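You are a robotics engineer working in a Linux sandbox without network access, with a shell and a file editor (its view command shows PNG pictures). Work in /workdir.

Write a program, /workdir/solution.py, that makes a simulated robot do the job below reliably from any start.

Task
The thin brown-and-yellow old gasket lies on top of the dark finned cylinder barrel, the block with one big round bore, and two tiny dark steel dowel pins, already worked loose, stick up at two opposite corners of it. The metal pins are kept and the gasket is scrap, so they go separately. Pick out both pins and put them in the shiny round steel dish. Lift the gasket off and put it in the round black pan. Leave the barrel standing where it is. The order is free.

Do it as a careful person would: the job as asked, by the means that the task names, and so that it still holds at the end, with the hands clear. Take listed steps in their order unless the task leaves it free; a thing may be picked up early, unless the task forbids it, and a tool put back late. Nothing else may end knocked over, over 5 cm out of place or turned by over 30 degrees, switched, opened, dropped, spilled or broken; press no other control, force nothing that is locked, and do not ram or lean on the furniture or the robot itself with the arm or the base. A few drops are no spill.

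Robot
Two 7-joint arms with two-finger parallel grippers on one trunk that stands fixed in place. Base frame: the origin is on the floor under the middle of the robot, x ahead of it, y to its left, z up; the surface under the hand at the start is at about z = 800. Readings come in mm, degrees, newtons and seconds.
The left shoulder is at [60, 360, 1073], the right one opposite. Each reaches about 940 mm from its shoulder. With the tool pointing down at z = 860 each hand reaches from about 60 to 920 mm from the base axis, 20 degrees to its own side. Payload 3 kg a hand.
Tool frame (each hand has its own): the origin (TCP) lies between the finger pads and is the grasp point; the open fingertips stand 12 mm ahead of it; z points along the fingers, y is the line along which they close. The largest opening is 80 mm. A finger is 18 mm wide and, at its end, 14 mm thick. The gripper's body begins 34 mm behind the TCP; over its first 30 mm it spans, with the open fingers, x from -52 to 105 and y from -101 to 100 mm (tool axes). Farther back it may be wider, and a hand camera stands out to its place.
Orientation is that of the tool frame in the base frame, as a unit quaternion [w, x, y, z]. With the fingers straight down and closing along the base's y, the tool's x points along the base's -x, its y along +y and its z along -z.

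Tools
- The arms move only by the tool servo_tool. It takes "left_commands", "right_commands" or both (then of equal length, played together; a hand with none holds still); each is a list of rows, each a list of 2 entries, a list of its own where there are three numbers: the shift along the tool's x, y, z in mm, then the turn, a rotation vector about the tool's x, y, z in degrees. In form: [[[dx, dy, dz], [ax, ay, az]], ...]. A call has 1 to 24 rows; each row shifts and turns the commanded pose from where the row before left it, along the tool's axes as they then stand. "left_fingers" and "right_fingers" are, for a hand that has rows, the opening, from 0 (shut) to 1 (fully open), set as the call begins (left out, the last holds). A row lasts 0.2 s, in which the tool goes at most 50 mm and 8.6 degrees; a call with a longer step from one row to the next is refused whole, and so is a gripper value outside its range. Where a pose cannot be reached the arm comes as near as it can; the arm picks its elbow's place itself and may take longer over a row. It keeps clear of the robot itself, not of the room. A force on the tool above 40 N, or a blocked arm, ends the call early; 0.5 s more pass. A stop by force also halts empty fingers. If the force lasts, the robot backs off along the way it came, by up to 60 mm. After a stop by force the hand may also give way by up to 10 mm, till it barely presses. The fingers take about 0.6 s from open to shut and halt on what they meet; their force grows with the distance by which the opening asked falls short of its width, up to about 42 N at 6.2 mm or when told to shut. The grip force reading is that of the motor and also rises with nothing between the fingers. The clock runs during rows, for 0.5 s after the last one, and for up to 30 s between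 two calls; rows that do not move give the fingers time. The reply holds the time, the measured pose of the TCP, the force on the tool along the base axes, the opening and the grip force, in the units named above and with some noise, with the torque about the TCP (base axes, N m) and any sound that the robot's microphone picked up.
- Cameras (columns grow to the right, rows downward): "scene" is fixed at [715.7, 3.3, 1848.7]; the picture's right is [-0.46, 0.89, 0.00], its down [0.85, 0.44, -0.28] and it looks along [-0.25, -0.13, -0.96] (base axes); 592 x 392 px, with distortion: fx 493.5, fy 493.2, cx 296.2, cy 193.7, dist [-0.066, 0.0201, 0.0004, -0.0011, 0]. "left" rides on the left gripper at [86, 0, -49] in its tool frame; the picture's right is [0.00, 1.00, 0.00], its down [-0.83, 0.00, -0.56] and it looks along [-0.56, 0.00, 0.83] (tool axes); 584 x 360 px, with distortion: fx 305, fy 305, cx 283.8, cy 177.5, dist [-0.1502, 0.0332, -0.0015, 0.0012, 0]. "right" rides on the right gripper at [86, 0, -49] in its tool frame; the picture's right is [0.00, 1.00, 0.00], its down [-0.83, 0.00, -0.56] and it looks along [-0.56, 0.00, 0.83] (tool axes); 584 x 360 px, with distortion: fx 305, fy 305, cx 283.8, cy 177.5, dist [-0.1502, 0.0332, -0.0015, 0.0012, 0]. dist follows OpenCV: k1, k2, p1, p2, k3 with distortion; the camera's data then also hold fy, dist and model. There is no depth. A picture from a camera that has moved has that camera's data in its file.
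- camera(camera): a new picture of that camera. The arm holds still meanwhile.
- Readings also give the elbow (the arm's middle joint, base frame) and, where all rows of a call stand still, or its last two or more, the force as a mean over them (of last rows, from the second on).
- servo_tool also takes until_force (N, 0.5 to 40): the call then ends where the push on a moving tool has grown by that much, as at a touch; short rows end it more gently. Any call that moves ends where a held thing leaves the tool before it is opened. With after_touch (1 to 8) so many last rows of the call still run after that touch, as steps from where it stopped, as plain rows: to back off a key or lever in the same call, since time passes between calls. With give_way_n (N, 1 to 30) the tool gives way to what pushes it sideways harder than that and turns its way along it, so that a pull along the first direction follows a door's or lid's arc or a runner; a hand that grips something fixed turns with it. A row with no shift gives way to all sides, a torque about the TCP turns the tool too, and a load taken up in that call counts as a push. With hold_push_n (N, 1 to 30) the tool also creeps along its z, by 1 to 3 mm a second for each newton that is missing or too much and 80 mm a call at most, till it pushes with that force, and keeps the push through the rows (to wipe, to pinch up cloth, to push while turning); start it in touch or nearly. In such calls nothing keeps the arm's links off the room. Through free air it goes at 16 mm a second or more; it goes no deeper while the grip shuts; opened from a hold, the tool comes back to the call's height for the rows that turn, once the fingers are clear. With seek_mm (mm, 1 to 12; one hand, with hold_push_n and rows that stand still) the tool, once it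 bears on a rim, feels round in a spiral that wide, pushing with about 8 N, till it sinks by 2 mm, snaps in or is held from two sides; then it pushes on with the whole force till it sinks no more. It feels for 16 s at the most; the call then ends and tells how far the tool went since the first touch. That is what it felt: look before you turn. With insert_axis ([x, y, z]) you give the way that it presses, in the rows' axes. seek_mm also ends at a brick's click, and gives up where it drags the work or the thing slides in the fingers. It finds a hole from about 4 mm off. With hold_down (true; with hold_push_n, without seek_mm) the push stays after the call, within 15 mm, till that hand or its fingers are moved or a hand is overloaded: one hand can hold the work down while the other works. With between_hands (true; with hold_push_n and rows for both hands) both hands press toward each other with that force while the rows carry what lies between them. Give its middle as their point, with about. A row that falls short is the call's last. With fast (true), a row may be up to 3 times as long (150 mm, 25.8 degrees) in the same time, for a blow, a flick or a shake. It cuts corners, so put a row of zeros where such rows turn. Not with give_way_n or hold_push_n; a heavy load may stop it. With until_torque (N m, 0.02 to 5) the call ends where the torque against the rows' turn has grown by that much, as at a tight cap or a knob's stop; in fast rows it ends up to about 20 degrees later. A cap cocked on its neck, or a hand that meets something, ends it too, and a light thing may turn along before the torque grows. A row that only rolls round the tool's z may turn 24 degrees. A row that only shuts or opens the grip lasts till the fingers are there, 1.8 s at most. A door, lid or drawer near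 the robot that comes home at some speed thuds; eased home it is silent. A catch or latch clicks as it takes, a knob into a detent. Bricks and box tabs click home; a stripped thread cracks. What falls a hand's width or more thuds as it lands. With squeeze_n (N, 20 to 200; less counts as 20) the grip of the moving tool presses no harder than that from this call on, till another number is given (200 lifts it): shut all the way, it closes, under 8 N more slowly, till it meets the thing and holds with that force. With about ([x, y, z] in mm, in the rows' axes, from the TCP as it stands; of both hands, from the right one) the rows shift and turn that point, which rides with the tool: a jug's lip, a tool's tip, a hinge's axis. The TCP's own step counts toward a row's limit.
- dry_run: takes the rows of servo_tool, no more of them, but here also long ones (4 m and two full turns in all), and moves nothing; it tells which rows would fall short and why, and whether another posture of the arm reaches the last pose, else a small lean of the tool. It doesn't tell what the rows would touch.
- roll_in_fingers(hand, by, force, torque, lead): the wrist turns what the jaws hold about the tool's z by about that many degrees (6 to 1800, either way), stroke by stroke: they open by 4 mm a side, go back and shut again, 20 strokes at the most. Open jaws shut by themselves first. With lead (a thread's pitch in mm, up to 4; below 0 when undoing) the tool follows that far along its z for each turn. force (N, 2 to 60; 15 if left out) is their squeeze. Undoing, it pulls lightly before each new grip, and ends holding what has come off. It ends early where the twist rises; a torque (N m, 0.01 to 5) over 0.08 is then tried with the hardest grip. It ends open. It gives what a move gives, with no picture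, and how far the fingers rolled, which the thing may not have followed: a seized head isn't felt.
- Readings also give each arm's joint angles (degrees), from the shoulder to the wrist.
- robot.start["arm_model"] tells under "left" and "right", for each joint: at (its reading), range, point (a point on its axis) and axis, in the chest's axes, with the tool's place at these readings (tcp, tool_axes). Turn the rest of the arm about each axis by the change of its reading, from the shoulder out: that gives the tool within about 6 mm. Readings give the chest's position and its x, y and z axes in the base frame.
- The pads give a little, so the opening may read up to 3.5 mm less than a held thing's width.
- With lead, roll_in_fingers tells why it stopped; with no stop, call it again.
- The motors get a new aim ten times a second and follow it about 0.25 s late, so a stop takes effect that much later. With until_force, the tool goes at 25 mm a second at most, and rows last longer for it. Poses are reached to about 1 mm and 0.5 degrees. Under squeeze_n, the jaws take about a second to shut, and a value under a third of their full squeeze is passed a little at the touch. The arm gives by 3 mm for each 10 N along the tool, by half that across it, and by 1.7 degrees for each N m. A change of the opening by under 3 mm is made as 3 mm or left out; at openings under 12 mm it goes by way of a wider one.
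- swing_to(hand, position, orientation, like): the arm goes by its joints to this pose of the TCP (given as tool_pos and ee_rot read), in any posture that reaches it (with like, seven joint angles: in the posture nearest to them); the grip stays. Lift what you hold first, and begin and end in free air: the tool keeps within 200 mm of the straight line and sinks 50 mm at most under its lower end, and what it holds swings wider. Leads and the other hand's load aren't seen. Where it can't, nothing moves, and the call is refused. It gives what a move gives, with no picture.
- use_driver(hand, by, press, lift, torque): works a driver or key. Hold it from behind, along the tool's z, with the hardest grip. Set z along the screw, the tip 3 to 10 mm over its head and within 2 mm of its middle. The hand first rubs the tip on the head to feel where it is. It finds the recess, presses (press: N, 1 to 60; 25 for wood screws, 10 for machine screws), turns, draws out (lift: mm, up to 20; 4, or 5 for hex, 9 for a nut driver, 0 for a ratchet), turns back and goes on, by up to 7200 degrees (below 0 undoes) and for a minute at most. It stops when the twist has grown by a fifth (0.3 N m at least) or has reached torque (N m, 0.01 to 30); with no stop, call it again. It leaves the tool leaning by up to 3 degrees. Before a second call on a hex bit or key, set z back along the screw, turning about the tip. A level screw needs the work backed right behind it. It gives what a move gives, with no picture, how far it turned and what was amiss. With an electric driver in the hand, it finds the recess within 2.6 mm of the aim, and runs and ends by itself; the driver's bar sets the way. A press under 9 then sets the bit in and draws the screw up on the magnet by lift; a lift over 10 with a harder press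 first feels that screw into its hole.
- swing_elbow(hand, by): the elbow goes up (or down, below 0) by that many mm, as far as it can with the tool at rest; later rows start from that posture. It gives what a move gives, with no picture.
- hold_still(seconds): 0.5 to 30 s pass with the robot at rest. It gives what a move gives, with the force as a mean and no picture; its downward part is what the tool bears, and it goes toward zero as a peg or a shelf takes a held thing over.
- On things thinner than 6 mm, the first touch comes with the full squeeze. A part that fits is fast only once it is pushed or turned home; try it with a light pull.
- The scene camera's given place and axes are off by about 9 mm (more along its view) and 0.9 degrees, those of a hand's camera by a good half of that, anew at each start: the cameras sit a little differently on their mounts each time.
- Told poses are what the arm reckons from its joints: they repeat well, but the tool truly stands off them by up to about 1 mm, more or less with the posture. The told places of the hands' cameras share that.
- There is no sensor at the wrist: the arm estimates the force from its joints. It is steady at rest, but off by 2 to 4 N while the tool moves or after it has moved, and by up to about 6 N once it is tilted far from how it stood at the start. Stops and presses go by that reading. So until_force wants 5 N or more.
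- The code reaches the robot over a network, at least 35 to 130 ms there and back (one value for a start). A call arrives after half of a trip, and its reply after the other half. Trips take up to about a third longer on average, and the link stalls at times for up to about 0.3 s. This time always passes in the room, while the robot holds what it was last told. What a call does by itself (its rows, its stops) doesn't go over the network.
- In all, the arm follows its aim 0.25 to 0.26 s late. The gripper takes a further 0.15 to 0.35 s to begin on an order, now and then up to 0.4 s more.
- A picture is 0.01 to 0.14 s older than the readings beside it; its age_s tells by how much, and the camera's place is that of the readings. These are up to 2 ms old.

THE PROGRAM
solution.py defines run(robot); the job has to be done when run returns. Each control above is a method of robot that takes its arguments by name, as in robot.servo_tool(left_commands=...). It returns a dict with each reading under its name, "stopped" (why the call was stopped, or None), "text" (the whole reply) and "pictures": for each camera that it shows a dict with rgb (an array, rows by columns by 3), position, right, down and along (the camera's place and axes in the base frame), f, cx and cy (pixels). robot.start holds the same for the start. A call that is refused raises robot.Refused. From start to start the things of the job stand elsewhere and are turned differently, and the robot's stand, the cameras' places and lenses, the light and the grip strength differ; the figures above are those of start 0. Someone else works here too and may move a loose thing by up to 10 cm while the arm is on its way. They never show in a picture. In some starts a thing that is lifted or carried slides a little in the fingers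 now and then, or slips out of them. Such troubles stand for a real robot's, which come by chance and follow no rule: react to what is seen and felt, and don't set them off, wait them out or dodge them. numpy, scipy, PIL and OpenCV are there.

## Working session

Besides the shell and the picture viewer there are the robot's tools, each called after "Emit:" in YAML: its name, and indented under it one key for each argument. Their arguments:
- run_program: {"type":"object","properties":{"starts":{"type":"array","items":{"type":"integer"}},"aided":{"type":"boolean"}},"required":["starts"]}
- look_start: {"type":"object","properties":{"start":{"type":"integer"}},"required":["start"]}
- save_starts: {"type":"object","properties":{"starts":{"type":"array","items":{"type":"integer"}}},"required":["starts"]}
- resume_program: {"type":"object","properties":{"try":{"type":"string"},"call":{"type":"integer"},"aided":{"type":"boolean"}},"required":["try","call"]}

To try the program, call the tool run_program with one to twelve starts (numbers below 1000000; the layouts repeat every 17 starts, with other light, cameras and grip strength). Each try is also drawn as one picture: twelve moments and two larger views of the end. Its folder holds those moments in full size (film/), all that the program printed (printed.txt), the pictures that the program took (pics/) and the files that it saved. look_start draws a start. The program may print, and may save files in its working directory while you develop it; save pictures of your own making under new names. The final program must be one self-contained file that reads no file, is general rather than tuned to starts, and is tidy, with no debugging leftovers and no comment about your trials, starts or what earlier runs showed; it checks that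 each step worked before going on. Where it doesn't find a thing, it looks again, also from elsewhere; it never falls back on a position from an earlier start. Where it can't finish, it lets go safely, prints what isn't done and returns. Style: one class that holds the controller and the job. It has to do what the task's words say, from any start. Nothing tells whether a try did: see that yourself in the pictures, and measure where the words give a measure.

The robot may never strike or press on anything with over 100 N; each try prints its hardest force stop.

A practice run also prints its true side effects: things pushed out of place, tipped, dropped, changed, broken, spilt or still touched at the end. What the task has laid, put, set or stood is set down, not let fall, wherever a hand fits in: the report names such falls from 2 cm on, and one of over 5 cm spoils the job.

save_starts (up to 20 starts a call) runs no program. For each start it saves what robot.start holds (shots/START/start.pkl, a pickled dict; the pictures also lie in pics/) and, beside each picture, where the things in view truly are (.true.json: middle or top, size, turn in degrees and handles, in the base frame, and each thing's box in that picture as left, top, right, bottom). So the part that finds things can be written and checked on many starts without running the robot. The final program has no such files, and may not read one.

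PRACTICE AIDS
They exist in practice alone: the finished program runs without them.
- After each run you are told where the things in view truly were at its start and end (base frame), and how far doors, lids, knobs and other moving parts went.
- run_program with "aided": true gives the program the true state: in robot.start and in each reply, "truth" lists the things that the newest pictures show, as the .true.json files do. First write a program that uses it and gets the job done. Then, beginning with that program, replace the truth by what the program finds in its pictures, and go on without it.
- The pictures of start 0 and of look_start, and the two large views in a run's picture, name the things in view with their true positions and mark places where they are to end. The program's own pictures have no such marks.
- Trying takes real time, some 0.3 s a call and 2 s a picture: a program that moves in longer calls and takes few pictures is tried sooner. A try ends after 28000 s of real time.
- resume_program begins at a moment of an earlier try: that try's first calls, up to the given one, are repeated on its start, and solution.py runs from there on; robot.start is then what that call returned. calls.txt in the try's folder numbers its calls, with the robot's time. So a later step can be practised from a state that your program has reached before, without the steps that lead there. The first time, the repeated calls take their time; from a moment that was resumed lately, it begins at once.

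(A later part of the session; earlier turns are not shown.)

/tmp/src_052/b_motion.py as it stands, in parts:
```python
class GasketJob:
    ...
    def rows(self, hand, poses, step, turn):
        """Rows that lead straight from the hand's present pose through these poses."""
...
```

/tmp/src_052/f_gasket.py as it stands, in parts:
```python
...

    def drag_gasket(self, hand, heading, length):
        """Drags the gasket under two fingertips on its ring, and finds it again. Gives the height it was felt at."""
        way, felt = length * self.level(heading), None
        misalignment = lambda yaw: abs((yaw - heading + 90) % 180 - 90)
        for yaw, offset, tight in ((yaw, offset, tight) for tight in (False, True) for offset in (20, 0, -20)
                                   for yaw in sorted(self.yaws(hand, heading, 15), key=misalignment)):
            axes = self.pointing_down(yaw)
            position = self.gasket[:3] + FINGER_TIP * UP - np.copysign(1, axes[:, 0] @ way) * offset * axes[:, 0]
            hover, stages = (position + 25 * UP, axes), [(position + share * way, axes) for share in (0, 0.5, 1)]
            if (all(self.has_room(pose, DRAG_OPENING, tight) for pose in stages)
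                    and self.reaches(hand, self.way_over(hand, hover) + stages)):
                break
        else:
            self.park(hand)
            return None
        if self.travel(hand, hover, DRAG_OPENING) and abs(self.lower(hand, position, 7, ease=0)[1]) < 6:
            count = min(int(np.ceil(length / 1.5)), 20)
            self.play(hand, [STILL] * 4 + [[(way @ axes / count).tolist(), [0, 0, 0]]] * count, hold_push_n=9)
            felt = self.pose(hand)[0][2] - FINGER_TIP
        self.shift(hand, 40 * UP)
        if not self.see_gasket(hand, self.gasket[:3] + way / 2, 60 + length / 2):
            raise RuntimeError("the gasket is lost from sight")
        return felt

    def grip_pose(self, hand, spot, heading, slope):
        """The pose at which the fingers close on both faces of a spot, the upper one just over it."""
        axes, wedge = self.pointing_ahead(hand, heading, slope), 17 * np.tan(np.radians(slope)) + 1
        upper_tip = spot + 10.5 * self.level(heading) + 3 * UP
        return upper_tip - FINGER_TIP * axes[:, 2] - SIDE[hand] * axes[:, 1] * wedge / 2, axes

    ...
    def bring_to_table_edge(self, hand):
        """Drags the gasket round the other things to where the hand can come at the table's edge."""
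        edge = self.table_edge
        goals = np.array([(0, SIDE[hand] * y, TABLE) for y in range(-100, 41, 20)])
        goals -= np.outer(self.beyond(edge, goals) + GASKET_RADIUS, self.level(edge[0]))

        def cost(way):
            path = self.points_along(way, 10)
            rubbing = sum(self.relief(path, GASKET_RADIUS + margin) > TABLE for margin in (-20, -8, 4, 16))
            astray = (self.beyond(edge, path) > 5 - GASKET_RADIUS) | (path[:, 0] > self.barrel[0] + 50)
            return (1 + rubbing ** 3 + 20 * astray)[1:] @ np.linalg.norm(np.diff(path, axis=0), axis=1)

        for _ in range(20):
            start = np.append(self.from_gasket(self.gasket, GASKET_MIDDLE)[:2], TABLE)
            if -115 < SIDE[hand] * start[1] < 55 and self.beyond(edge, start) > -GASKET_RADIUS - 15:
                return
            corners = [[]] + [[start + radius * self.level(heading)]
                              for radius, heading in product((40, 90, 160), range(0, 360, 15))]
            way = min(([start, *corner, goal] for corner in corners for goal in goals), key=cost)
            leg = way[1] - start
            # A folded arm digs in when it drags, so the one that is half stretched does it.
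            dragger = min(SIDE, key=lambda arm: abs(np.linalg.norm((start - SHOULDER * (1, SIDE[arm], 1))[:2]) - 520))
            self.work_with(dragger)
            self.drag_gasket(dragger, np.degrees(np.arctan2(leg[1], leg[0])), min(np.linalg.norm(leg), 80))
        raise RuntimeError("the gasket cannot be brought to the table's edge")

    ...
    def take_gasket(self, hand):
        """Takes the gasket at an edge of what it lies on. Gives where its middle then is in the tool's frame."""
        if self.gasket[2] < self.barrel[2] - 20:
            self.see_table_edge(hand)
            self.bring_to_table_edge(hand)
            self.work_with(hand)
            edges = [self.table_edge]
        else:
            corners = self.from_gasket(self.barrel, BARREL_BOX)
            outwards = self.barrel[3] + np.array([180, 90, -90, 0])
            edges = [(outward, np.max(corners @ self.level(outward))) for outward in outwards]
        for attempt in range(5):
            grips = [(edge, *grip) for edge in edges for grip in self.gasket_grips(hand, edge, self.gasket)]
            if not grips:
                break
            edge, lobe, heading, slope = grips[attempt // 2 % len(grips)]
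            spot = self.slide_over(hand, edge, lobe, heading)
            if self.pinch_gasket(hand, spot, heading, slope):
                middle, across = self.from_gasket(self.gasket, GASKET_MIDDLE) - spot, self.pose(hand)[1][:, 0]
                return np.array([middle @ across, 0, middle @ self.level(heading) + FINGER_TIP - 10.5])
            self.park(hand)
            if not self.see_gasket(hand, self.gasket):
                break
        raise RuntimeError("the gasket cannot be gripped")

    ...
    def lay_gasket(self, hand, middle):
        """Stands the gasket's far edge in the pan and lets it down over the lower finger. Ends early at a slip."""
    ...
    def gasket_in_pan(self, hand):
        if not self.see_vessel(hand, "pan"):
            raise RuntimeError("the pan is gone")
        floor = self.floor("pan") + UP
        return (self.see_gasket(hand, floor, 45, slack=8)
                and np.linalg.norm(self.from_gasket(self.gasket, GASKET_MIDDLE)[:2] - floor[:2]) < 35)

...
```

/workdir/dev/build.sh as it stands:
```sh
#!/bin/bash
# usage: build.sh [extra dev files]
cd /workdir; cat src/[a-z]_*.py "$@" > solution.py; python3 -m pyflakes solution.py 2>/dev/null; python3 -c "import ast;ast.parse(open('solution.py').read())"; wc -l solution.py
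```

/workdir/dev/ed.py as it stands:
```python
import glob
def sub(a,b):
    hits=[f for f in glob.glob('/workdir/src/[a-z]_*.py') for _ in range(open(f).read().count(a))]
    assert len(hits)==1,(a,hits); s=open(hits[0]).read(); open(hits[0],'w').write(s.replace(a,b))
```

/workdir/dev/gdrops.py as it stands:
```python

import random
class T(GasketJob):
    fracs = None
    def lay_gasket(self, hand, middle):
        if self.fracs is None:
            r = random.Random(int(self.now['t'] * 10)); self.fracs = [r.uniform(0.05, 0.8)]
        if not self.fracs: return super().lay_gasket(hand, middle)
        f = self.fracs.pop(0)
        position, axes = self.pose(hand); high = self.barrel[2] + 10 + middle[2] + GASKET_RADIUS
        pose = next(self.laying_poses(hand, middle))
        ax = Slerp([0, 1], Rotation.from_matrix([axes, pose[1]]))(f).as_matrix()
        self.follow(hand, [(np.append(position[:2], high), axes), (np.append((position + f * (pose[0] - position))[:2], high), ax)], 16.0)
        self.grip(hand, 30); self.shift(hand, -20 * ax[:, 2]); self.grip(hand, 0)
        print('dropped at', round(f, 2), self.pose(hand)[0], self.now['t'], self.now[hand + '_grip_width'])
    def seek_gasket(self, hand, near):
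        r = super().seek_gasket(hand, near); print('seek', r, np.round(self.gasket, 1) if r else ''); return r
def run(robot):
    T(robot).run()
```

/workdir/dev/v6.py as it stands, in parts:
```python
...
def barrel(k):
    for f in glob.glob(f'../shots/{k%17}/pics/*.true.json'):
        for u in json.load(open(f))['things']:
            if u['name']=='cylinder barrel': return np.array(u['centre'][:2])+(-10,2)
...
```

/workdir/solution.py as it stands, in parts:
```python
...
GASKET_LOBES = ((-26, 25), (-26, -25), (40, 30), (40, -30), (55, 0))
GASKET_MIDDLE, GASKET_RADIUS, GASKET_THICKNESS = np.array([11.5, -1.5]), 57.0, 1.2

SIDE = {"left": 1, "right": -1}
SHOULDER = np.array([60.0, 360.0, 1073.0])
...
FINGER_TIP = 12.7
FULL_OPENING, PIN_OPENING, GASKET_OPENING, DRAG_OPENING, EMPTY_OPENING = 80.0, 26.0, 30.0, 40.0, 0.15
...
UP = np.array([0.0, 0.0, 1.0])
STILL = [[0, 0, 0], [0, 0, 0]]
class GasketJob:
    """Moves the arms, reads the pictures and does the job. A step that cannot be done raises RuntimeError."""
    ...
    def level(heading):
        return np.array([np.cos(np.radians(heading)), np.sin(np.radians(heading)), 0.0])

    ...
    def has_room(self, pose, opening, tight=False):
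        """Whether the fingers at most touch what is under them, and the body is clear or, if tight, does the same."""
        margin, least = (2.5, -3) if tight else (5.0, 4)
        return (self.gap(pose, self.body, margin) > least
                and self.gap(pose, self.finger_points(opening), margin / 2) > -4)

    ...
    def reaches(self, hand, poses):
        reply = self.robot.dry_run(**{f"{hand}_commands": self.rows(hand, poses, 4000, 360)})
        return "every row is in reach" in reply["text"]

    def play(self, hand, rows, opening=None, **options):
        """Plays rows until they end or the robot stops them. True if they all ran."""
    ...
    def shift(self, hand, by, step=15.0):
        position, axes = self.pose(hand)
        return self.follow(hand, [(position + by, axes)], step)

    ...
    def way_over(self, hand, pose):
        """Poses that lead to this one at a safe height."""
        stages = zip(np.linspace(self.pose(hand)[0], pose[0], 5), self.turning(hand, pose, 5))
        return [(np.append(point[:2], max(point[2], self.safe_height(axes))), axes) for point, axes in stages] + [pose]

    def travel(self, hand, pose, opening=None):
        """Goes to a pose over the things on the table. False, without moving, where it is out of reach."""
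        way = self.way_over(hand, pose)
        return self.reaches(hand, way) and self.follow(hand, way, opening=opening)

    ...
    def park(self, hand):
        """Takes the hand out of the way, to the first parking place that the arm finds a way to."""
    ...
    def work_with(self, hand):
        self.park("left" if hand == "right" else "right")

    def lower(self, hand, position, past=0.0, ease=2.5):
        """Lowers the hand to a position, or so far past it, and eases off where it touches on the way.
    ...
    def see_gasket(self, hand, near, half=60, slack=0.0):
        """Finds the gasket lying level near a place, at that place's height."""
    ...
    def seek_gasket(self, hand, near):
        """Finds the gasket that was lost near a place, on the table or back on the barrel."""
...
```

Emit:
resume_program:
  try: "053_start158"
  call: 204

```text
start 158: the program ran to its end; ended at 456 s after 144 calls; force stops 13, the hardest at 40 N; side effects: none; picture: runs/055_start158/film.png
truly, at the start (base frame, mm): dowel pin middle [545.0, -80.0, 896.0], turned -90.0 degrees; steel parts dish middle [702.0, -373.0, 821.0], turned 74.0 degrees; dowel pin middle [515.0, -20.0, 896.0], turned -90.0 degrees; old head gasket middle [545.0, -56.0, 889.0], turned -90.0 degrees; drain pan middle [464.0, 414.0, 826.0], turned -136.0 degrees; cylinder barrel middle [540.0, -52.0, 844.0], turned -90.0 degrees; petrol bottle middle [782.0, 29.0, 843.0], turned 149.0 degrees; bottle cap middle [847.0, 138.0, 843.0], turned 149.0 degrees; air filter box middle [684.0, 438.0, 843.0], turned -90.0 degrees
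truly, at the end (base frame, mm): dowel pin middle [672.0, -373.0, 821.0], turned -121.0 degrees; steel parts dish middle [702.0, -373.0, 821.0], turned 74.0 degrees; dowel pin middle [704.0, -372.0, 821.0], turned -133.0 degrees; old head gasket middle [364.0, 159.0, 801.0], turned 129.0 degrees; drain pan middle [464.0, 414.0, 826.0], turned -136.0 degrees; cylinder barrel middle [540.0, -52.0, 844.0], turned -90.0 degrees
True [359. 324. 801. -18.]
0.3 3 -80 yaw 45 -0.6 hand [ 11.1 -59.3   0.2] gasket True [  8. -52.  24.] [-1.7, 1.2, 0.2]  168 9
0.3 3 100 yaw 0 -0.4 hand [-9.9 60.4  0.1] gasket True [-12.  51. -26.] [0.5, 0.2, -0.6]  171 9
0.6 3 -80 yaw 0 -0.4 hand [  4.  -22.    0.9] gasket True [  2. -10.   2.] [-9.8, 3.0, 25.4] stopped in row 11  171 9
no room
0.0 3 -80 yaw 0 -0.4 hand [  3.5 -20.5  -0.1] gasket True [  3. -12.   6.] [-0.1, 0.3, -0.6] stopped in row 11  171 8
no room
0.3 8 -80 yaw 15 -0.1 hand [  9.7 -58.8  -0.4] gasket True [  7. -52.  22.] [-1.1, 2.1, 1.3]  166 10
0.3 8 100 yaw 0 -0.5 hand [-10.3  57.9   0.2] gasket True [-10.  48. -26.] [-3.4, -0.6, 9.1]  172 8
0.5 8 -80 yaw 0 -0.4 hand [  3.8 -21.8   1. ] gasket True [0. 0. 0.] [-0.4, 2.8, 0.9] stopped in row 6 ( 170 9
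no room
no room
no room
no room
0.4 5 -90 yaw 0 -0.3 hand [ -0.3 -59.5   0.4] gasket True [  0. -51.  20.] [-0.7, 2.0, 0.4]  167 11
0.4 5 -90 yaw -15 -0.5 hand [ 0.  -8.4  0. ] gasket True [0. 0. 2.] [0.2, 2.9, -0.2] stopped in row 6 ( 167 12
0.4 5 -90 yaw -15 -0.4 hand [ -0.5 -60.4   0.2] gasket True [ -1. -52.  16.] [-1.7, 2.1, -0.1]  162 14
0.4 5 -90 yaw -30 -0.5 hand [  0.2 -59.6   0. ] gasket True [ -2. -50.  16.] [-0.8, 2.2, 0.3]  156 20
[355. 145. 801.  38.]
```

```bash
cd /workdir && python3 - <<'E'
exec(open('dev/ed.py').read())
s=open('src/f_gasket.py').read()
a=s.index("    def drag_gasket("); b=s.index("    def grip_pose(")
new='''    def drag_pose(self, hand, way, offsets, opening):
        """A pose from which the fingertips, at one of these offsets behind the bore's middle, can go a way."""
        heading = np.degrees(np.arctan2(way[1], way[0]))
        yaws = sorted(self.yaws(hand, heading, 15), key=lambda yaw: abs((yaw - heading + 90) % 180 - 90))
        for tight, offset, axes in product((False, True), offsets, map(self.pointing_down, yaws)):
            position = self.gasket[:3] + FINGER_TIP * UP - np.copysign(1, axes[:, 0] @ way) * offset * axes[:, 0]
            stages = [(position + share * way, axes) for share in (0, 0.5, 1)]
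            if (all(self.has_room(pose, opening, tight) for pose in stages)
                    and self.reaches(hand, self.way_over(hand, (position + 25 * UP, axes)) + stages)):
                return position, axes
        return None

    def drag_gasket(self, hand, heading, length):
        """Drags the gasket and finds it again. Gives the height at which its upper face was felt.

        On the barrel two fingertips press on its ring; on the table the shut fingers tow it by its bore.
        """
        towing, felt = self.gasket_is_down(), None
        way = (length + towing * PLAY_IN_BORE) * self.level(heading)
        offsets, opening = ((0,), 0.0) if towing else ((20, 0, -20), DRAG_OPENING)
        pose = self.drag_pose(hand, way, offsets, opening)
        if pose is None:
            self.park(hand)
            return None
        position, axes = pose
        if self.travel(hand, (position + 25 * UP, axes), opening) and abs(self.lower(hand, position, 7, ease=0)[1]) < 6:
            count = min(int(np.ceil(np.linalg.norm(way) / 1.5)), 20)
            stroke = [[(way @ axes / count).tolist(), [0, 0, 0]]] * count
            if towing:
                felt = self.pose(hand)[0][2] - FINGER_TIP + GASKET_THICKNESS
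                self.play(hand, [[[0, 0, -0.35], [0, 0, 0]], STILL] + stroke)
            else:
                self.play(hand, [STILL] * 4 + stroke, hold_push_n=9)
                felt = self.pose(hand)[0][2] - FINGER_TIP
        self.shift(hand, 40 * UP)
        if not self.see_gasket(hand, self.gasket[:3] + way / 2, 60 + length / 2):
            raise RuntimeError("the gasket is lost from sight")
        return felt

'''
open('src/f_gasket.py','w').write(s[:a]+new+s[b:])
sub('''    def drag_pose(''','''    def gasket_is_down(self):
        return self.gasket[2] < self.barrel[2] - 20

    def drag_pose(''')
sub('''        if self.gasket[2] < self.barrel[2] - 20:
''','''        if self.gasket_is_down():
''')
sub('''57.0, 1.2
''','''57.0, 1.2
PLAY_IN_BORE = 8.0  # how far the shut fingers go from the bore's middle before they meet the gasket
''')
sub('''        for _ in range(20):
            start =''','''        stalls = 0
        for _ in range(20):
            start =''')
sub('''            # A folded arm digs in when it drags, so the one that is half stretched does it.
            dragger = min(SIDE, key=lambda arm: abs(np.linalg.norm((start - SHOULDER * (1, SIDE[arm], 1))[:2]) - 520))
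            self.work_with(dragger)
            self.drag_gasket(dragger, np.degrees(np.arctan2(leg[1], leg[0])), min(np.linalg.norm(leg), 80))
''','''            # A folded arm keeps its height poorly, so the half stretched one tows; at a stall the other takes a turn.
            arms = sorted(SIDE, key=lambda arm: abs(np.linalg.norm((start - SHOULDER * (1, SIDE[arm], 1))[:2]) - 570))
            arm, before = arms[stalls % 2], self.gasket
            self.work_with(arm)
            self.drag_gasket(arm, np.degrees(np.arctan2(leg[1], leg[0])), min(np.linalg.norm(leg), 80))
            stalls = stalls + 1 if np.linalg.norm((self.gasket - before)[:2]) < 8 else 0
''')
E
dev/build.sh; awk 'length>120' solution.py
cat > dev/rec.py <<'E'

def run(robot):
    J = GasketJob(robot); h = 'left'
    J.vessels = {'dish': np.array([702., -373, 841]), 'pan': np.array([464., 414, 853])}
    J.barrel = np.array([529., -50, 889.1, 0]); J.mount = {'left': np.array([5.1, -4.93, 6.2, -0.12, 0.16, 0.1]), 'right': np.array([-1.02, 1.11, -5.69, 0.13, 0.14, 0.11])}
    print(J.seek_gasket(h, np.array([440, 280, 800.])), np.round(J.gasket))
    J.lay_gasket(h, J.take_gasket(h)); J.park(h); print(J.gasket_in_pan(h))
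E
cat > dev/dtrace.py <<'E'

_dg = GasketJob.drag_gasket
def _d(self, hand, heading, length):
    g = self.gasket.copy(); down = self.gasket_is_down(); r = _dg(self, hand, heading, length)
    if down: print(f'  tow {hand[0]} {heading:.0f} {length:.0f} from', np.round(g)[[0, 1, 3]].astype(int), 'by', round(np.linalg.norm((self.gasket - g)[:2])), 'felt', r and round(r, 1))
    return r
GasketJob.drag_gasket = _d
E
dev/build.sh dev/trace.py dev/dtrace.py dev/rec.py
```

```text
1177 solution.py
1238 solution.py
```

Emit:
resume_program:
  try: "053_start158"
  call: 204

```text
start 158: the program ran to its end; ended at 485 s after 135 calls; force stops 2, the hardest at 40 N; side effects: none; picture: runs/056_start158/film.png
truly, at the start (base frame, mm): dowel pin middle [545.0, -80.0, 896.0], turned -90.0 degrees; steel parts dish middle [702.0, -373.0, 821.0], turned 74.0 degrees; dowel pin middle [515.0, -20.0, 896.0], turned -90.0 degrees; old head gasket middle [545.0, -56.0, 889.0], turned -90.0 degrees; drain pan middle [464.0, 414.0, 826.0], turned -136.0 degrees; cylinder barrel middle [540.0, -52.0, 844.0], turned -90.0 degrees; petrol bottle middle [782.0, 29.0, 843.0], turned 149.0 degrees; bottle cap middle [847.0, 138.0, 843.0], turned 149.0 degrees; air filter box middle [684.0, 438.0, 843.0], turned -90.0 degrees
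truly, at the end (base frame, mm): dowel pin middle [672.0, -373.0, 821.0], turned -121.0 degrees; steel parts dish middle [702.0, -373.0, 821.0], turned 74.0 degrees; dowel pin middle [704.0, -372.0, 821.0], turned -133.0 degrees; old head gasket middle [459.0, 410.0, 805.0], turned -135.0 degrees; drain pan middle [464.0, 414.0, 826.0], turned -136.0 degrees; air filter box middle [684.0, 438.0, 843.0], turned -90.0 degrees; pressure plate middle [634.0, 545.0, 812.0], turned -90.0 degrees; large spanner middle [600.0, 625.0, 804.0], turned 144.0 degrees; engine bracket middle [605.0, 648.0, 802.0], turned 144.0 degrees; clutch hub middle [712.0, 540.0, 810.0], turned -90.0 degrees; medium spanner middle [592.0, 697.0, 803.0], turned 136.0 degrees; tommy bar middle [667.0, 652.0, 804.0], turned -71.0 degrees; case bolt middle [712.0, 593.0, 804.0], turned -161.0 degrees; deep socket middle [708.0, 644.0, 811.0], turned -100.0 degrees; pipe-handled hammer middle [796.0, 505.0, 813.0], turned -96.0 degrees; small spanner middle [687.0, 760.0, 803.0], turned 22.0 degrees
True [360. 324. 801. -18.]
  tow r -99 80 from [360 324 -18] by 75 felt 801.0
  tow r -99 80 from [348 250  14] by 74 felt 801.2
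  tow r -98 80 from [337 176  36] by 76 felt 801.1
  tow r -95 73 from [325 102  54] by 69 felt 801.3
  tow l 180 26 from [317  33  64] by 21 felt 800.6
  tow l 180 3 from [296  33  54] by 0 felt 801.3
  tow l 180 6 from [297  33  54] by 1 felt 800.7
True
```

```bash
cd /workdir && grep -n "passed\|follow.*False" runs/056_start158/log.txt | grep -v "changed b" | cut -c1-220; grep -A6 "> drag_gasket left" runs/056_start158/log.txt | grep "15.00" | cut -c1-200; python3 - <<'E'
exec(open('dev/ed.py').read())
sub("PLAY_IN_BORE = 8.0","PLAY_IN_BORE = 12.0")
E
cat > dev/nopins.py <<'E'

_see = GasketJob.see_gasket
E
dev/build.sh dev/trace.py dev/dtrace.py dev/gdrops.py
```

```text
102:        follow left ([296.4, 33.3, 806.9],z[-0.01, -0.0, -1.0]) 1.50 -> False | t409.3 p[296.5, 33.0, 812.8] F[0.1, 0.9, -0.9] w10.0 he force on the tool passed its q[160, -28, -117, 150, -59, 29, 95]
      follow left ([283.4, 33.7, 852.7],z[0.0, 0.0, -1.0]) 15.00 -> True | t397.2 p[283.3, 33.6, 852.3] F[-1.0, 1.5, -1.1] w0.0  q[145, -26, -99, 153, -51, 33, 91]
      follow left ([296.5, 33.0, 852.1],z[-0.0, -0.0, -1.0]) 15.00 -> True | t411.6 p[296.0, 33.5, 851.8] F[0.0, 2.2, -1.2] w4.0  q[146, -25, -101, 152, -49, 32, 88]
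      follow left ([283.7, 32.7, 852.1],z[0.0, 0.0, -1.0]) 15.00 -> True | t428.2 p[282.5, 33.2, 852.2] F[-1.1, 1.9, 0.0] w0.0  q[146, -24, -99, 153, -50, 32, 90]
1250 solution.py
```

Emit:
run_program:
  starts: [165,166,167,168,169,170,171,172]

```text
start 165: the program ran to its end; ended at 219 s after 180 calls; force stops 0; side effects: gasket was dropped, not set down; old head gasket was let fall 15 cm into its place; picture: runs/057_start165/film.png
truly, at the start (base frame, mm): dowel pin middle [545.0, -30.0, 896.0], turned -90.0 degrees; steel parts dish middle [392.0, -216.0, 821.0], turned -64.0 degrees; dowel pin middle [515.0, 30.0, 896.0], turned -90.0 degrees; old head gasket middle [545.0, -6.0, 889.0], turned -90.0 degrees; drain pan middle [490.0, 198.0, 826.0], turned 140.0 degrees; cylinder barrel middle [540.0, -2.0, 844.0], turned -90.0 degrees; air filter box middle [684.0, 488.0, 843.0], turned -90.0 degrees; bottle cap middle [847.0, 188.0, 843.0], turned 149.0 degrees; petrol bottle middle [782.0, 79.0, 843.0], turned 149.0 degrees; pliers middle [870.0, 370.0, 808.0], turned 38.0 degrees
truly, at the end (base frame, mm): dowel pin middle [371.0, -192.0, 821.0], turned -95.0 degrees; steel parts dish middle [392.0, -216.0, 821.0], turned -64.0 degrees; dowel pin middle [394.0, -213.0, 821.0], turned -112.0 degrees; old head gasket middle [488.0, 195.0, 805.0], turned -122.0 degrees; drain pan middle [490.0, 198.0, 826.0], turned 140.0 degrees; air filter box middle [684.0, 488.0, 843.0], turned -90.0 degrees
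Both pins are in the dish.
dropped at 0.72 [ 460.1  158.3 1012.8] 205.0 0.0
The gasket is in the pan.

start 166: the program ran to its end; ended at 469 s after 343 calls; force stops 0; side effects: gasket on the floor; gasket was dropped, not set down; old head gasket was let fall 85 cm into its place; picture: runs/057_start166/film.png
truly, at the start (base frame, mm): dowel pin middle [545.0, 20.0, 896.0], turned -90.0 degrees; steel parts dish middle [492.0, -384.0, 821.0], turned -131.0 degrees; dowel pin middle [515.0, 80.0, 896.0], turned -90.0 degrees; old head gasket middle [545.0, 44.0, 889.0], turned -90.0 degrees; drain pan middle [395.0, 318.0, 826.0], turned -150.0 degrees; cylinder barrel middle [540.0, 48.0, 844.0], turned -90.0 degrees; petrol bottle middle [782.0, 129.0, 843.0], turned 149.0 degrees; bottle cap middle [847.0, 238.0, 843.0], turned 149.0 degrees; air filter box middle [684.0, 538.0, 843.0], turned -90.0 degrees; pliers middle [870.0, 420.0, 808.0], turned 38.0 degrees
truly, at the end (base frame, mm): dowel pin middle [464.0, -382.0, 821.0], turned -139.0 degrees; steel parts dish middle [492.0, -384.0, 821.0], turned -131.0 degrees; dowel pin middle [488.0, -371.0, 821.0], turned -137.0 degrees; old head gasket middle [223.0, 335.0, 1.0], turned 162.0 degrees; drain pan middle [433.0, 393.0, 826.0], turned -150.0 degrees; air filter box middle [684.0, 538.0, 843.0], turned -90.0 degrees; pressure plate middle [634.0, 645.0, 812.0], turned -90.0 degrees
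Both pins are in the dish.
dropped at 0.32 [ 424.9  153.6 1007.4] 214.6 0.0
seek True [ 592.9  287.6  801.2 -110. ]
  tow l 180 40 from [ 593  288 -110] by 41 felt 801.0
  tow l -133 80 from [552 292 -90] by 84 felt 801.1
  tow l -135 80 from [492 233 -56] by 85 felt 801.0
  tow r -165 40 from [429 175 -24] by 43 felt 800.7
  tow r -121 80 from [389 161 -10] by 79 felt 800.7
  tow r -120 63 from [348  93  14] by 61 felt 800.6
  tow l 180 23 from [318  41  26] by 23 felt 801.3
seek False 
Not done: the gasket is not in the pan (the gasket is not seen in the pan).

start 167: the program ran to its end; ended at 255 s after 217 calls; force stops 0; side effects: gasket was dropped, not set down; old head gasket was let fall 16 cm into its place; picture: runs/057_start167/film.png
truly, at the start (base frame, mm): dowel pin middle [645.0, -30.0, 896.0], turned -90.0 degrees; steel parts dish middle [614.0, -366.0, 821.0], turned 0.0 degrees; dowel pin middle [615.0, 30.0, 896.0], turned -90.0 degrees; old head gasket middle [645.0, -6.0, 889.0], turned -90.0 degrees; drain pan middle [435.0, 287.0, 826.0], turned 172.0 degrees; cylinder barrel middle [640.0, -2.0, 844.0], turned -90.0 degrees; petrol bottle middle [882.0, 79.0, 843.0], turned 149.0 degrees; air filter box middle [784.0, 488.0, 843.0], turned -90.0 degrees; bottle cap middle [947.0, 188.0, 843.0], turned 149.0 degrees
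truly, at the end (base frame, mm): dowel pin middle [586.0, -365.0, 821.0], turned -122.0 degrees; steel parts dish middle [614.0, -366.0, 821.0], turned 0.0 degrees; dowel pin middle [616.0, -366.0, 821.0], turned -121.0 degrees; old head gasket middle [570.0, 70.0, 801.0], turned -121.0 degrees; drain pan middle [435.0, 287.0, 826.0], turned 172.0 degrees
Both pins are in the dish.
dropped at 0.11 [ 539.1   52.3 1006.6] 216.5 0.0
seek True [586.1  65.3 801.2 148. ]
  tow l 90 80 from [586  65 148] by 0 felt None
  tow r 90 80 from [586  65 148] by 0 felt None
  tow l 90 80 from [586  65 148] by 0 felt None
  tow r 90 80 from [586  65 148] by 0 felt None
  tow l 90 80 from [586  65 148] by 0 felt None
  tow r 90 80 from [586  65 148] by 0 felt None
  tow l 90 80 from [586  65 148] by 0 felt None
  tow r 90 80 from [586  65 148] by 0 felt None
  tow l 90 80 from [586  65 148] by 0 felt None
  tow r 90 80 from [586  65 148] by 0 felt None
  tow l 90 80 from [586  65 148] by 0 felt None
  tow r 90 80 from [586  65 148] by 0 felt None
  tow l 90 80 from [586  65 148] by 0 felt None
  tow r 90 80 from [586  65 148] by 0 felt None
  tow l 90 80 from [586  65 148] by 0 felt None
  tow r 90 80 from [586  65 148] by 0 felt None
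  tow l 90 80 from [586  65 148] by 0 felt None
  tow r 90 80 from [586  65 148] by 0 felt None
  tow l 90 80 from [586  65 148] by 0 felt None
  tow r 90 80 from [586  65 148] by 0 felt None
Not done: the gasket is not in the pan (the gasket cannot be brought to the table's edge).

start 168: the program ran to its end; ended at 241 s after 204 calls; force stops 0; side effects: gasket was dropped, not set down; old head gasket was let fall 12 cm into its place; picture: runs/057_start168/film.png
truly, at the start (base frame, mm): dowel pin middle [645.0, -30.0, 896.0], turned -90.0 degrees; steel parts dish middle [456.0, -62.0, 821.0], turned -85.0 degrees; dowel pin middle [615.0, 30.0, 896.0], turned -90.0 degrees; old head gasket middle [645.0, -6.0, 889.0], turned -90.0 degrees; drain pan middle [511.0, 239.0, 826.0], turned 69.0 degrees; cylinder barrel middle [640.0, -2.0, 844.0], turned -90.0 degrees; air filter box middle [784.0, 488.0, 843.0], turned -90.0 degrees
truly, at the end (base frame, mm): dowel pin middle [461.0, -91.0, 821.0], turned -80.0 degrees; steel parts dish middle [456.0, -62.0, 821.0], turned -85.0 degrees; dowel pin middle [458.0, -61.0, 821.0], turned -84.0 degrees; old head gasket middle [536.0, 54.0, 801.0], turned 60.0 degrees; drain pan middle [511.0, 239.0, 826.0], turned 69.0 degrees
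Both pins are in the dish.
dropped at 0.59 [ 508.5  157.4 1014.1] 204.6 0.0
seek True [517.5  56.4 801.2 -30. ]
  tow l 150 80 from [518  56 -30] by 0 felt None
  tow r 150 80 from [518  56 -30] by 0 felt None
  tow l 150 80 from [518  56 -30] by 0 felt None
  tow r 150 80 from [518  56 -30] by 0 felt None
  tow l 150 80 from [518  56 -30] by 0 felt None
  tow r 150 80 from [518  56 -30] by 0 felt None
  tow l 150 80 from [518  56 -30] by 0 felt None
  tow r 150 80 from [518  56 -30] by 0 felt None
  tow l 150 80 from [518  56 -30] by 0 felt None
  tow r 150 80 from [518  56 -30] by 0 felt None
  tow l 150 80 from [518  56 -30] by 0 felt None
  tow r 150 80 from [518  56 -30] by 0 felt None
  tow l 150 80 from [518  56 -30] by 0 felt None
  tow r 150 80 from [518  56 -30] by 0 felt None
  tow l 150 80 from [518  56 -30] by 0 felt None
  tow r 150 80 from [518  56 -30] by 0 felt None
  tow l 150 80 from [518  56 -30] by 0 felt None
  tow r 150 80 from [518  56 -30] by 0 felt None
  tow l 150 80 from [518  56 -30] by 0 felt None
  tow r 150 80 from [518  56 -30] by 0 felt None
Not done: the gasket is not in the pan (the gasket cannot be brought to the table's edge).

start 169: the program ran to its end; ended at 429 s after 308 calls; force stops 1, the hardest at 40 N; side effects: gasket on the floor; gasket was dropped, not set down; old head gasket was let fall 77 cm into its place; picture: runs/057_start169/film.png
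truly, at the start (base frame, mm): dowel pin middle [645.0, 20.0, 896.0], turned -90.0 degrees; steel parts dish middle [453.0, -293.0, 821.0], turned 65.0 degrees; dowel pin middle [615.0, 80.0, 896.0], turned -90.0 degrees; old head gasket middle [645.0, 44.0, 889.0], turned -90.0 degrees; drain pan middle [524.0, 442.0, 826.0], turned -13.0 degrees; cylinder barrel middle [640.0, 48.0, 844.0], turned -90.0 degrees; air filter box middle [784.0, 538.0, 843.0], turned -90.0 degrees
truly, at the end (base frame, mm): dowel pin middle [424.0, -302.0, 821.0], turned -112.0 degrees; steel parts dish middle [453.0, -293.0, 821.0], turned 65.0 degrees; dowel pin middle [455.0, -293.0, 821.0], turned -126.0 degrees; old head gasket middle [304.0, 45.0, 1.0], turned -33.0 degrees; drain pan middle [524.0, 442.0, 826.0], turned -13.0 degrees
Both pins are in the dish.
dropped at 0.47 [ 521.5  249.7 1008.7] 218.2 0.0
seek True [ 534.5  335.7  801.2 -100. ]
  tow l -105 80 from [ 534  336 -100] by 78 felt 800.3
  tow l -111 80 from [ 509  262 -106] by 79 felt 800.3
  tow r -110 80 from [477 189 -96] by 79 felt 800.8
  tow r -113 68 from [453 114 -90] by 67 felt 800.7
  tow l 180 40 from [429  51 -92] by 41 felt 800.0
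  tow l 180 12 from [388  52 -77] by 13 felt 800.3
  tow l 180 8 from [375  53 -68] by 10 felt 800.6
Not done: the gasket is not in the pan (the gasket is lost from sight).

start 170: the program ran to its end; ended at 228 s after 189 calls; force stops 0; side effects: gasket was dropped, not set down; old head gasket was let fall 13 cm into its place; picture: runs/057_start170/film.png
truly, at the start (base frame, mm): dowel pin middle [545.0, -30.0, 896.0], turned -90.0 degrees; steel parts dish middle [684.0, -271.0, 821.0], turned -70.0 degrees; dowel pin middle [515.0, 30.0, 896.0], turned -90.0 degrees; old head gasket middle [545.0, -6.0, 889.0], turned -90.0 degrees; drain pan middle [493.0, 160.0, 826.0], turned 96.0 degrees; cylinder barrel middle [540.0, -2.0, 844.0], turned -90.0 degrees; petrol bottle middle [782.0, 79.0, 843.0], turned 149.0 degrees; bottle cap middle [847.0, 188.0, 843.0], turned 149.0 degrees
truly, at the end (base frame, mm): dowel pin middle [673.0, -248.0, 821.0], turned -125.0 degrees; steel parts dish middle [684.0, -271.0, 821.0], turned -70.0 degrees; dowel pin middle [686.0, -271.0, 821.0], turned -127.0 degrees; old head gasket middle [456.0, 60.0, 801.0], turned -101.0 degrees; drain pan middle [493.0, 160.0, 826.0], turned 96.0 degrees; air filter box middle [684.0, 488.0, 843.0], turned -90.0 degrees; pressure plate middle [634.0, 595.0, 812.0], turned -90.0 degrees; large spanner middle [600.0, 675.0, 804.0], turned 144.0 degrees
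Both pins are in the dish.
dropped at 0.18 [ 456.    50.6 1008.8] 190.6 0.0
seek True [470.   62.6 801.2 168. ]
  tow r -154 80 from [470  63 168] by 0 felt None
  tow l -154 80 from [470  63 168] by 0 felt None
  tow r -154 80 from [470  63 168] by 0 felt None
  tow l -154 80 from [470  63 168] by 0 felt None
  tow r -154 80 from [470  63 168] by 0 felt None
  tow l -154 80 from [470  63 168] by 0 felt None
  tow r -154 80 from [470  63 168] by 0 felt None
  tow l -154 80 from [470  63 168] by 0 felt None
  tow r -154 80 from [470  63 168] by 0 felt None
  tow l -154 80 from [470  63 168] by 0 felt None
  tow r -154 80 from [470  63 168] by 0 felt None
  tow l -154 80 from [470  63 168] by 0 felt None
  tow r -154 80 from [470  63 168] by 0 felt None
  tow l -154 80 from [470  63 168] by 0 felt None
  tow r -154 80 from [470  63 168] by 0 felt None
  tow l -154 80 from [470  63 168] by 0 felt None
  tow r -154 80 from [470  63 168] by 0 felt None
  tow l -154 80 from [470  63 168] by 0 felt None
  tow r -154 80 from [470  63 168] by 0 felt None
  tow l -154 80 from [470  63 168] by 0 felt None
Not done: the gasket is not in the pan (the gasket cannot be brought to the table's edge).

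start 171: the program ran to its end; ended at 461 s after 342 calls; force stops 0; side effects: none; picture: runs/057_start171/film.png
truly, at the start (base frame, mm): dowel pin middle [595.0, -80.0, 896.0], turned -90.0 degrees; steel parts dish middle [496.0, -413.0, 821.0], turned -150.0 degrees; dowel pin middle [565.0, -20.0, 896.0], turned -90.0 degrees; old head gasket middle [595.0, -56.0, 889.0], turned -90.0 degrees; drain pan middle [466.0, 173.0, 826.0], turned 120.0 degrees; cylinder barrel middle [590.0, -52.0, 844.0], turned -90.0 degrees; petrol bottle middle [832.0, 29.0, 843.0], turned 149.0 degrees; bottle cap middle [897.0, 138.0, 843.0], turned 149.0 degrees; air filter box middle [734.0, 438.0, 843.0], turned -90.0 degrees
truly, at the end (base frame, mm): dowel pin middle [469.0, -409.0, 821.0], turned -127.0 degrees; steel parts dish middle [496.0, -413.0, 821.0], turned -150.0 degrees; dowel pin middle [499.0, -413.0, 821.0], turned -128.0 degrees; old head gasket middle [467.0, 178.0, 805.0], turned 95.0 degrees; drain pan middle [466.0, 173.0, 826.0], turned 120.0 degrees; air filter box middle [734.0, 438.0, 843.0], turned -90.0 degrees; pressure plate middle [684.0, 545.0, 812.0], turned -90.0 degrees
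Both pins are in the dish.
dropped at 0.42 [ 477.3   66.6 1009.5] 237.7 0.0
seek True [ 643.3  146.6  801.2 -108. ]
  tow l -135 80 from [ 643  147 -108] by 81 felt 800.9
  tow l -165 40 from [585  91 -92] by 43 felt 801.0
  tow l -150 80 from [543  83 -72] by 81 felt 801.0
  tow r -150 40 from [472  44 -40] by 41 felt 801.0
  tow r 179 70 from [438  20 -20] by 71 felt 801.1
  tow l 180 25 from [367  25 -18] by 25 felt 800.9
The gasket is in the pan.

start 172: the program ran to its end; ended at 270 s after 219 calls; force stops 0; side effects: gasket was dropped, not set down; old head gasket was let fall 14 cm into its place; picture: runs/057_start172/film.png
truly, at the start (base frame, mm): dowel pin middle [545.0, 70.0, 896.0], turned -90.0 degrees; steel parts dish middle [764.0, -143.0, 821.0], turned 118.0 degrees; dowel pin middle [515.0, 130.0, 896.0], turned -90.0 degrees; old head gasket middle [545.0, 94.0, 889.0], turned -90.0 degrees; drain pan middle [480.0, 287.0, 826.0], turned 134.0 degrees; cylinder barrel middle [540.0, 98.0, 844.0], turned -90.0 degrees; air filter box middle [684.0, 588.0, 843.0], turned -90.0 degrees; petrol bottle middle [782.0, 179.0, 843.0], turned 149.0 degrees; bottle cap middle [847.0, 288.0, 843.0], turned 149.0 degrees; scouring pad middle [970.0, -170.0, 805.0]
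truly, at the end (base frame, mm): dowel pin middle [756.0, -175.0, 821.0], turned -115.0 degrees; steel parts dish middle [764.0, -143.0, 821.0], turned 118.0 degrees; dowel pin middle [766.0, -143.0, 821.0], turned -118.0 degrees; old head gasket middle [585.0, 223.0, 801.0], turned 58.0 degrees; drain pan middle [480.0, 287.0, 826.0], turned 134.0 degrees; air filter box middle [684.0, 588.0, 843.0], turned -90.0 degrees
Both pins are in the dish.
dropped at 0.34 [ 450.5  182.4 1007.8] 218.5 0.0
seek True [569.5 226.4 801.2 -32. ]
  tow l -145 80 from [570 226 -32] by 0 felt None
  tow r -145 80 from [570 226 -32] by 0 felt None
  tow l -145 80 from [570 226 -32] by 0 felt None
  tow r -145 80 from [570 226 -32] by 0 felt None
  tow l -145 80 from [570 226 -32] by 0 felt None
  tow r -145 80 from [570 226 -32] by 0 felt None
  tow l -145 80 from [570 226 -32] by 0 felt None
  tow r -145 80 from [570 226 -32] by 0 felt None
  tow l -145 80 from [570 226 -32] by 0 felt None
  tow r -145 80 from [570 226 -32] by 0 felt None
  tow l -145 80 from [570 226 -32] by 0 felt None
  tow r -145 80 from [570 226 -32] by 0 felt None
  tow l -145 80 from [570 226 -32] by 0 felt None
  tow r -145 80 from [570 226 -32] by 0 felt None
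  tow l -145 80 from [570 226 -32] by 0 felt None
  tow r -145 80 from [570 226 -32] by 0 felt None
  tow l -145 80 from [570 226 -32] by 0 felt None
  tow r -145 80 from [570 226 -32] by 0 felt None
  tow l -145 80 from [570 226 -32] by 0 felt None
  tow r -145 80 from [570 226 -32] by 0 felt None
Not done: the gasket is not in the pan (the gasket cannot be brought to the table's edge).
```

```bash
cd /workdir && for s in 166 169; do echo == $s; tac runs/057_start$s/log.txt | sed '/> slide_over/q' | tac | grep "slide_over\|pinch_gasket\|take_gasket\|left the\|grip left\|see_gasket [TF]\|holds_gasket [TF]\|vessel_stays [TF]\|16.00\|lay_gasket\|> swing\|find_outline" | sed 's/^ *//' | cut -c1-200 | head -24; done; grep -h "find_table_edge" runs/057_start16[69]/log.txt | cut -c1-120
```

```text
== 166
> slide_over left (180.00,-271.50) (-26,25) 360.00
find_outline pic [299.9, 40.8, 801.2] 801.20 71.61 -> ([294.9, 38.8, 801.2, 20.0],0.88) cpu0.2
< see_gasket True
< slide_over [262.0, 53.4, 801.3]
> pinch_gasket left [262.0, 53.4, 801.3] 360.00 34
> swing left ([233.4, 53.4, 1080.0],z[0.83, -0.0, -0.56]) (45,20,-10,..7,55)
grip left 0 -> None | t410.9 p[259.1, 52.5, 807.8] F[-2.2, 0.8, 5.3] w8.5 
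< holds_gasket True
< pinch_gasket True
< take_gasket [-12.1, 0.0, 46.5]
> lay_gasket left [-12.1, 0.0, 46.5]
follow left ([378.4, 314.7, 1002.6],z[0.4, 0.43, -0.81]) 16.00 -> False | t420.2 p[338.6, 224.8, 1002.6] F[-1.3, 0.2, 0.1] w0.0 the held thing left the tool; t q[67, -49, -24, 173, -69, 67, 29]
< holds_gasket False
< lay_gasket None
> swing left ([420.0, 470.0, 1150.0],z[0.0, -0.0, -1.0]) (0,-20,0,..7,0)
find_outline pic [434.0, 392.0, 805.0] 805.00 45 -> ([452.0, 360.0, 805.0, -112.0],0.25) cpu0.2
find_outline pic [434.0, 392.0, 805.0] 805.00 45 -> ([421.0, 360.0, 805.0, -148.0],0.28) cpu0.2
< see_gasket False
find_outline pic [338.4, 224.3, 800.0] 801.20 160 -> ([196.4, 206.3, 801.2, 48.0],0.26) cpu0.2
find_outline pic [338.4, 224.3, 800.0] 801.20 160 -> ([204.4, 224.3, 801.2, -14.0],0.17) cpu0.2
find_outline pic [488.4, 224.3, 800.0] 801.20 160 -> ([529.4, 67.3, 801.2, 116.0],0.24) cpu0.2
find_outline pic [338.4, 374.3, 800.0] 801.20 160 -> ([218.4, 243.3, 801.2, 0.0],0.26) cpu0.2
find_outline pic [188.4, 224.3, 800.0] 801.20 160 -> ([205.4, 98.3, 801.2, -178.0],0.21) cpu0.2
find_outline pic [338.4, 74.3, 800.0] 801.20 160 -> ([217.4, 174.3, 801.2, 20.0],0.26) cpu0.2
== 169
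> slide_over left (180.00,-367.50) (40,-30) 360.00
find_outline pic [403.0, 51.2, 801.2] 801.20 80.00 -> ([388.0, 52.2, 801.2, -78.0],0.83) cpu0.2
< see_gasket True
find_outline pic [376.1, 52.2, 801.2] 801.20 66.01 -> ([375.1, 53.2, 801.2, -68.0],0.83) cpu0.2
< see_gasket True
find_outline pic [365.0, 53.2, 801.2] 801.20 64.16 -> ([365.0, 54.2, 801.2, -56.0],0.84) cpu0.2
< see_gasket True
find_outline pic [353.2, 54.2, 801.2] 801.20 65.74 -> ([337.2, 28.2, 801.2, -166.0],0.15) cpu0.2
find_outline pic [353.2, 54.2, 801.2] 801.20 65.74 -> ([397.2, -10.8, 801.2, -180.0],0.14) cpu0.2
< see_gasket False
! slide_over RuntimeError('the gasket is lost from sight')
! take_gasket RuntimeError('the gasket is lost from sight')
      find_table_edge (pic,pic,pic) [280.5, 60.0, 800.0] 115.50 -> ((180.00,-271.50),0.97) cpu0.1
      find_table_edge (pic,pic,pic) [309.5, 60.0, 800.0] 144.50 -> ((180.00,-367.50),0.95) cpu0.2
```

```bash
cd /workdir && python3 - <<'E'
import re,glob,collections
import numpy as np
pin=collections.defaultdict(int); rows=[]
for log in sorted(glob.glob('runs/*/log.txt')):
    T=open(log).read(); s=int(re.search(r'start(\d+)',log)[1])
    pin[s]+=len(re.findall(r'follow right.*left the tool',T))
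    L=T.split('\n')
    for i,l in enumerate(L):
        if '> lay_gasket' in l:
            m=next((x for x in L[i:i+12] if 'follow left' in x and ' 16.00 ' in x),None)
            p0=next((x for x in L[i::-1] if 'follow left' in x),None)
            if not m or not p0 or 'q[' not in m: continue
            goal=np.array(eval(re.search(r'\((\[.*?\])',m)[1])); a=np.array(eval(re.search(r' p(\[.*?\])',p0)[1])); b=np.array(eval(re.search(r' p(\[.*?\])',m)[1]))
            rows.append((s,log[5:8],'left the tool' in m,np.linalg.norm((goal-a)[:2]),np.linalg.norm((b-a)[:2]),eval(re.search(r'q(\[.*\])',m)[1])[3]))
for r in rows:
    if r[2]: print('slip',r[:2],np.round(r[3:]),'pin slips at this start',pin[r[0]])
for name,sel in (('starts with pin slips',lambda r:pin[r[0]]>0),('others',lambda r:pin[r[0]]==0)):
    ok=[r for r in rows if sel(r) and not r[2]]
    print(name,'carries kept',len(ok),'lengths',sorted(int(r[3]) for r in ok)[::max(1,len(ok)//25)],'q4>=155:',sum(r[5]>=155 for r in ok))
E
```

```text
slip (50, '024') [388. 237. 152.] pin slips at this start 2
slip (124, '041') [485. 283. 163.] pin slips at this start 1
slip (124, '047') [517. 216. 159.] pin slips at this start 1
slip (141, '052') [450. 307. 163.] pin slips at this start 1
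slip (166, '057') [287. 189. 173.] pin slips at this start 1
starts with pin slips carries kept 36 lengths [116, 116, 156, 158, 159, 162, 176, 186, 191, 191, 197, 200, 223, 230, 232, 234, 236, 236, 236, 243, 254, 279, 280, 286, 297, 319, 364, 368, 379, 392, 398, 400, 404, 416, 451, 456] q4>=155: 24
others carries kept 79 lengths [153, 177, 179, 182, 192, 199, 213, 227, 230, 231, 233, 235, 238, 243, 249, 266, 286, 289, 318, 327, 346, 349, 361, 372, 383, 409, 451] q4>=155: 47
```

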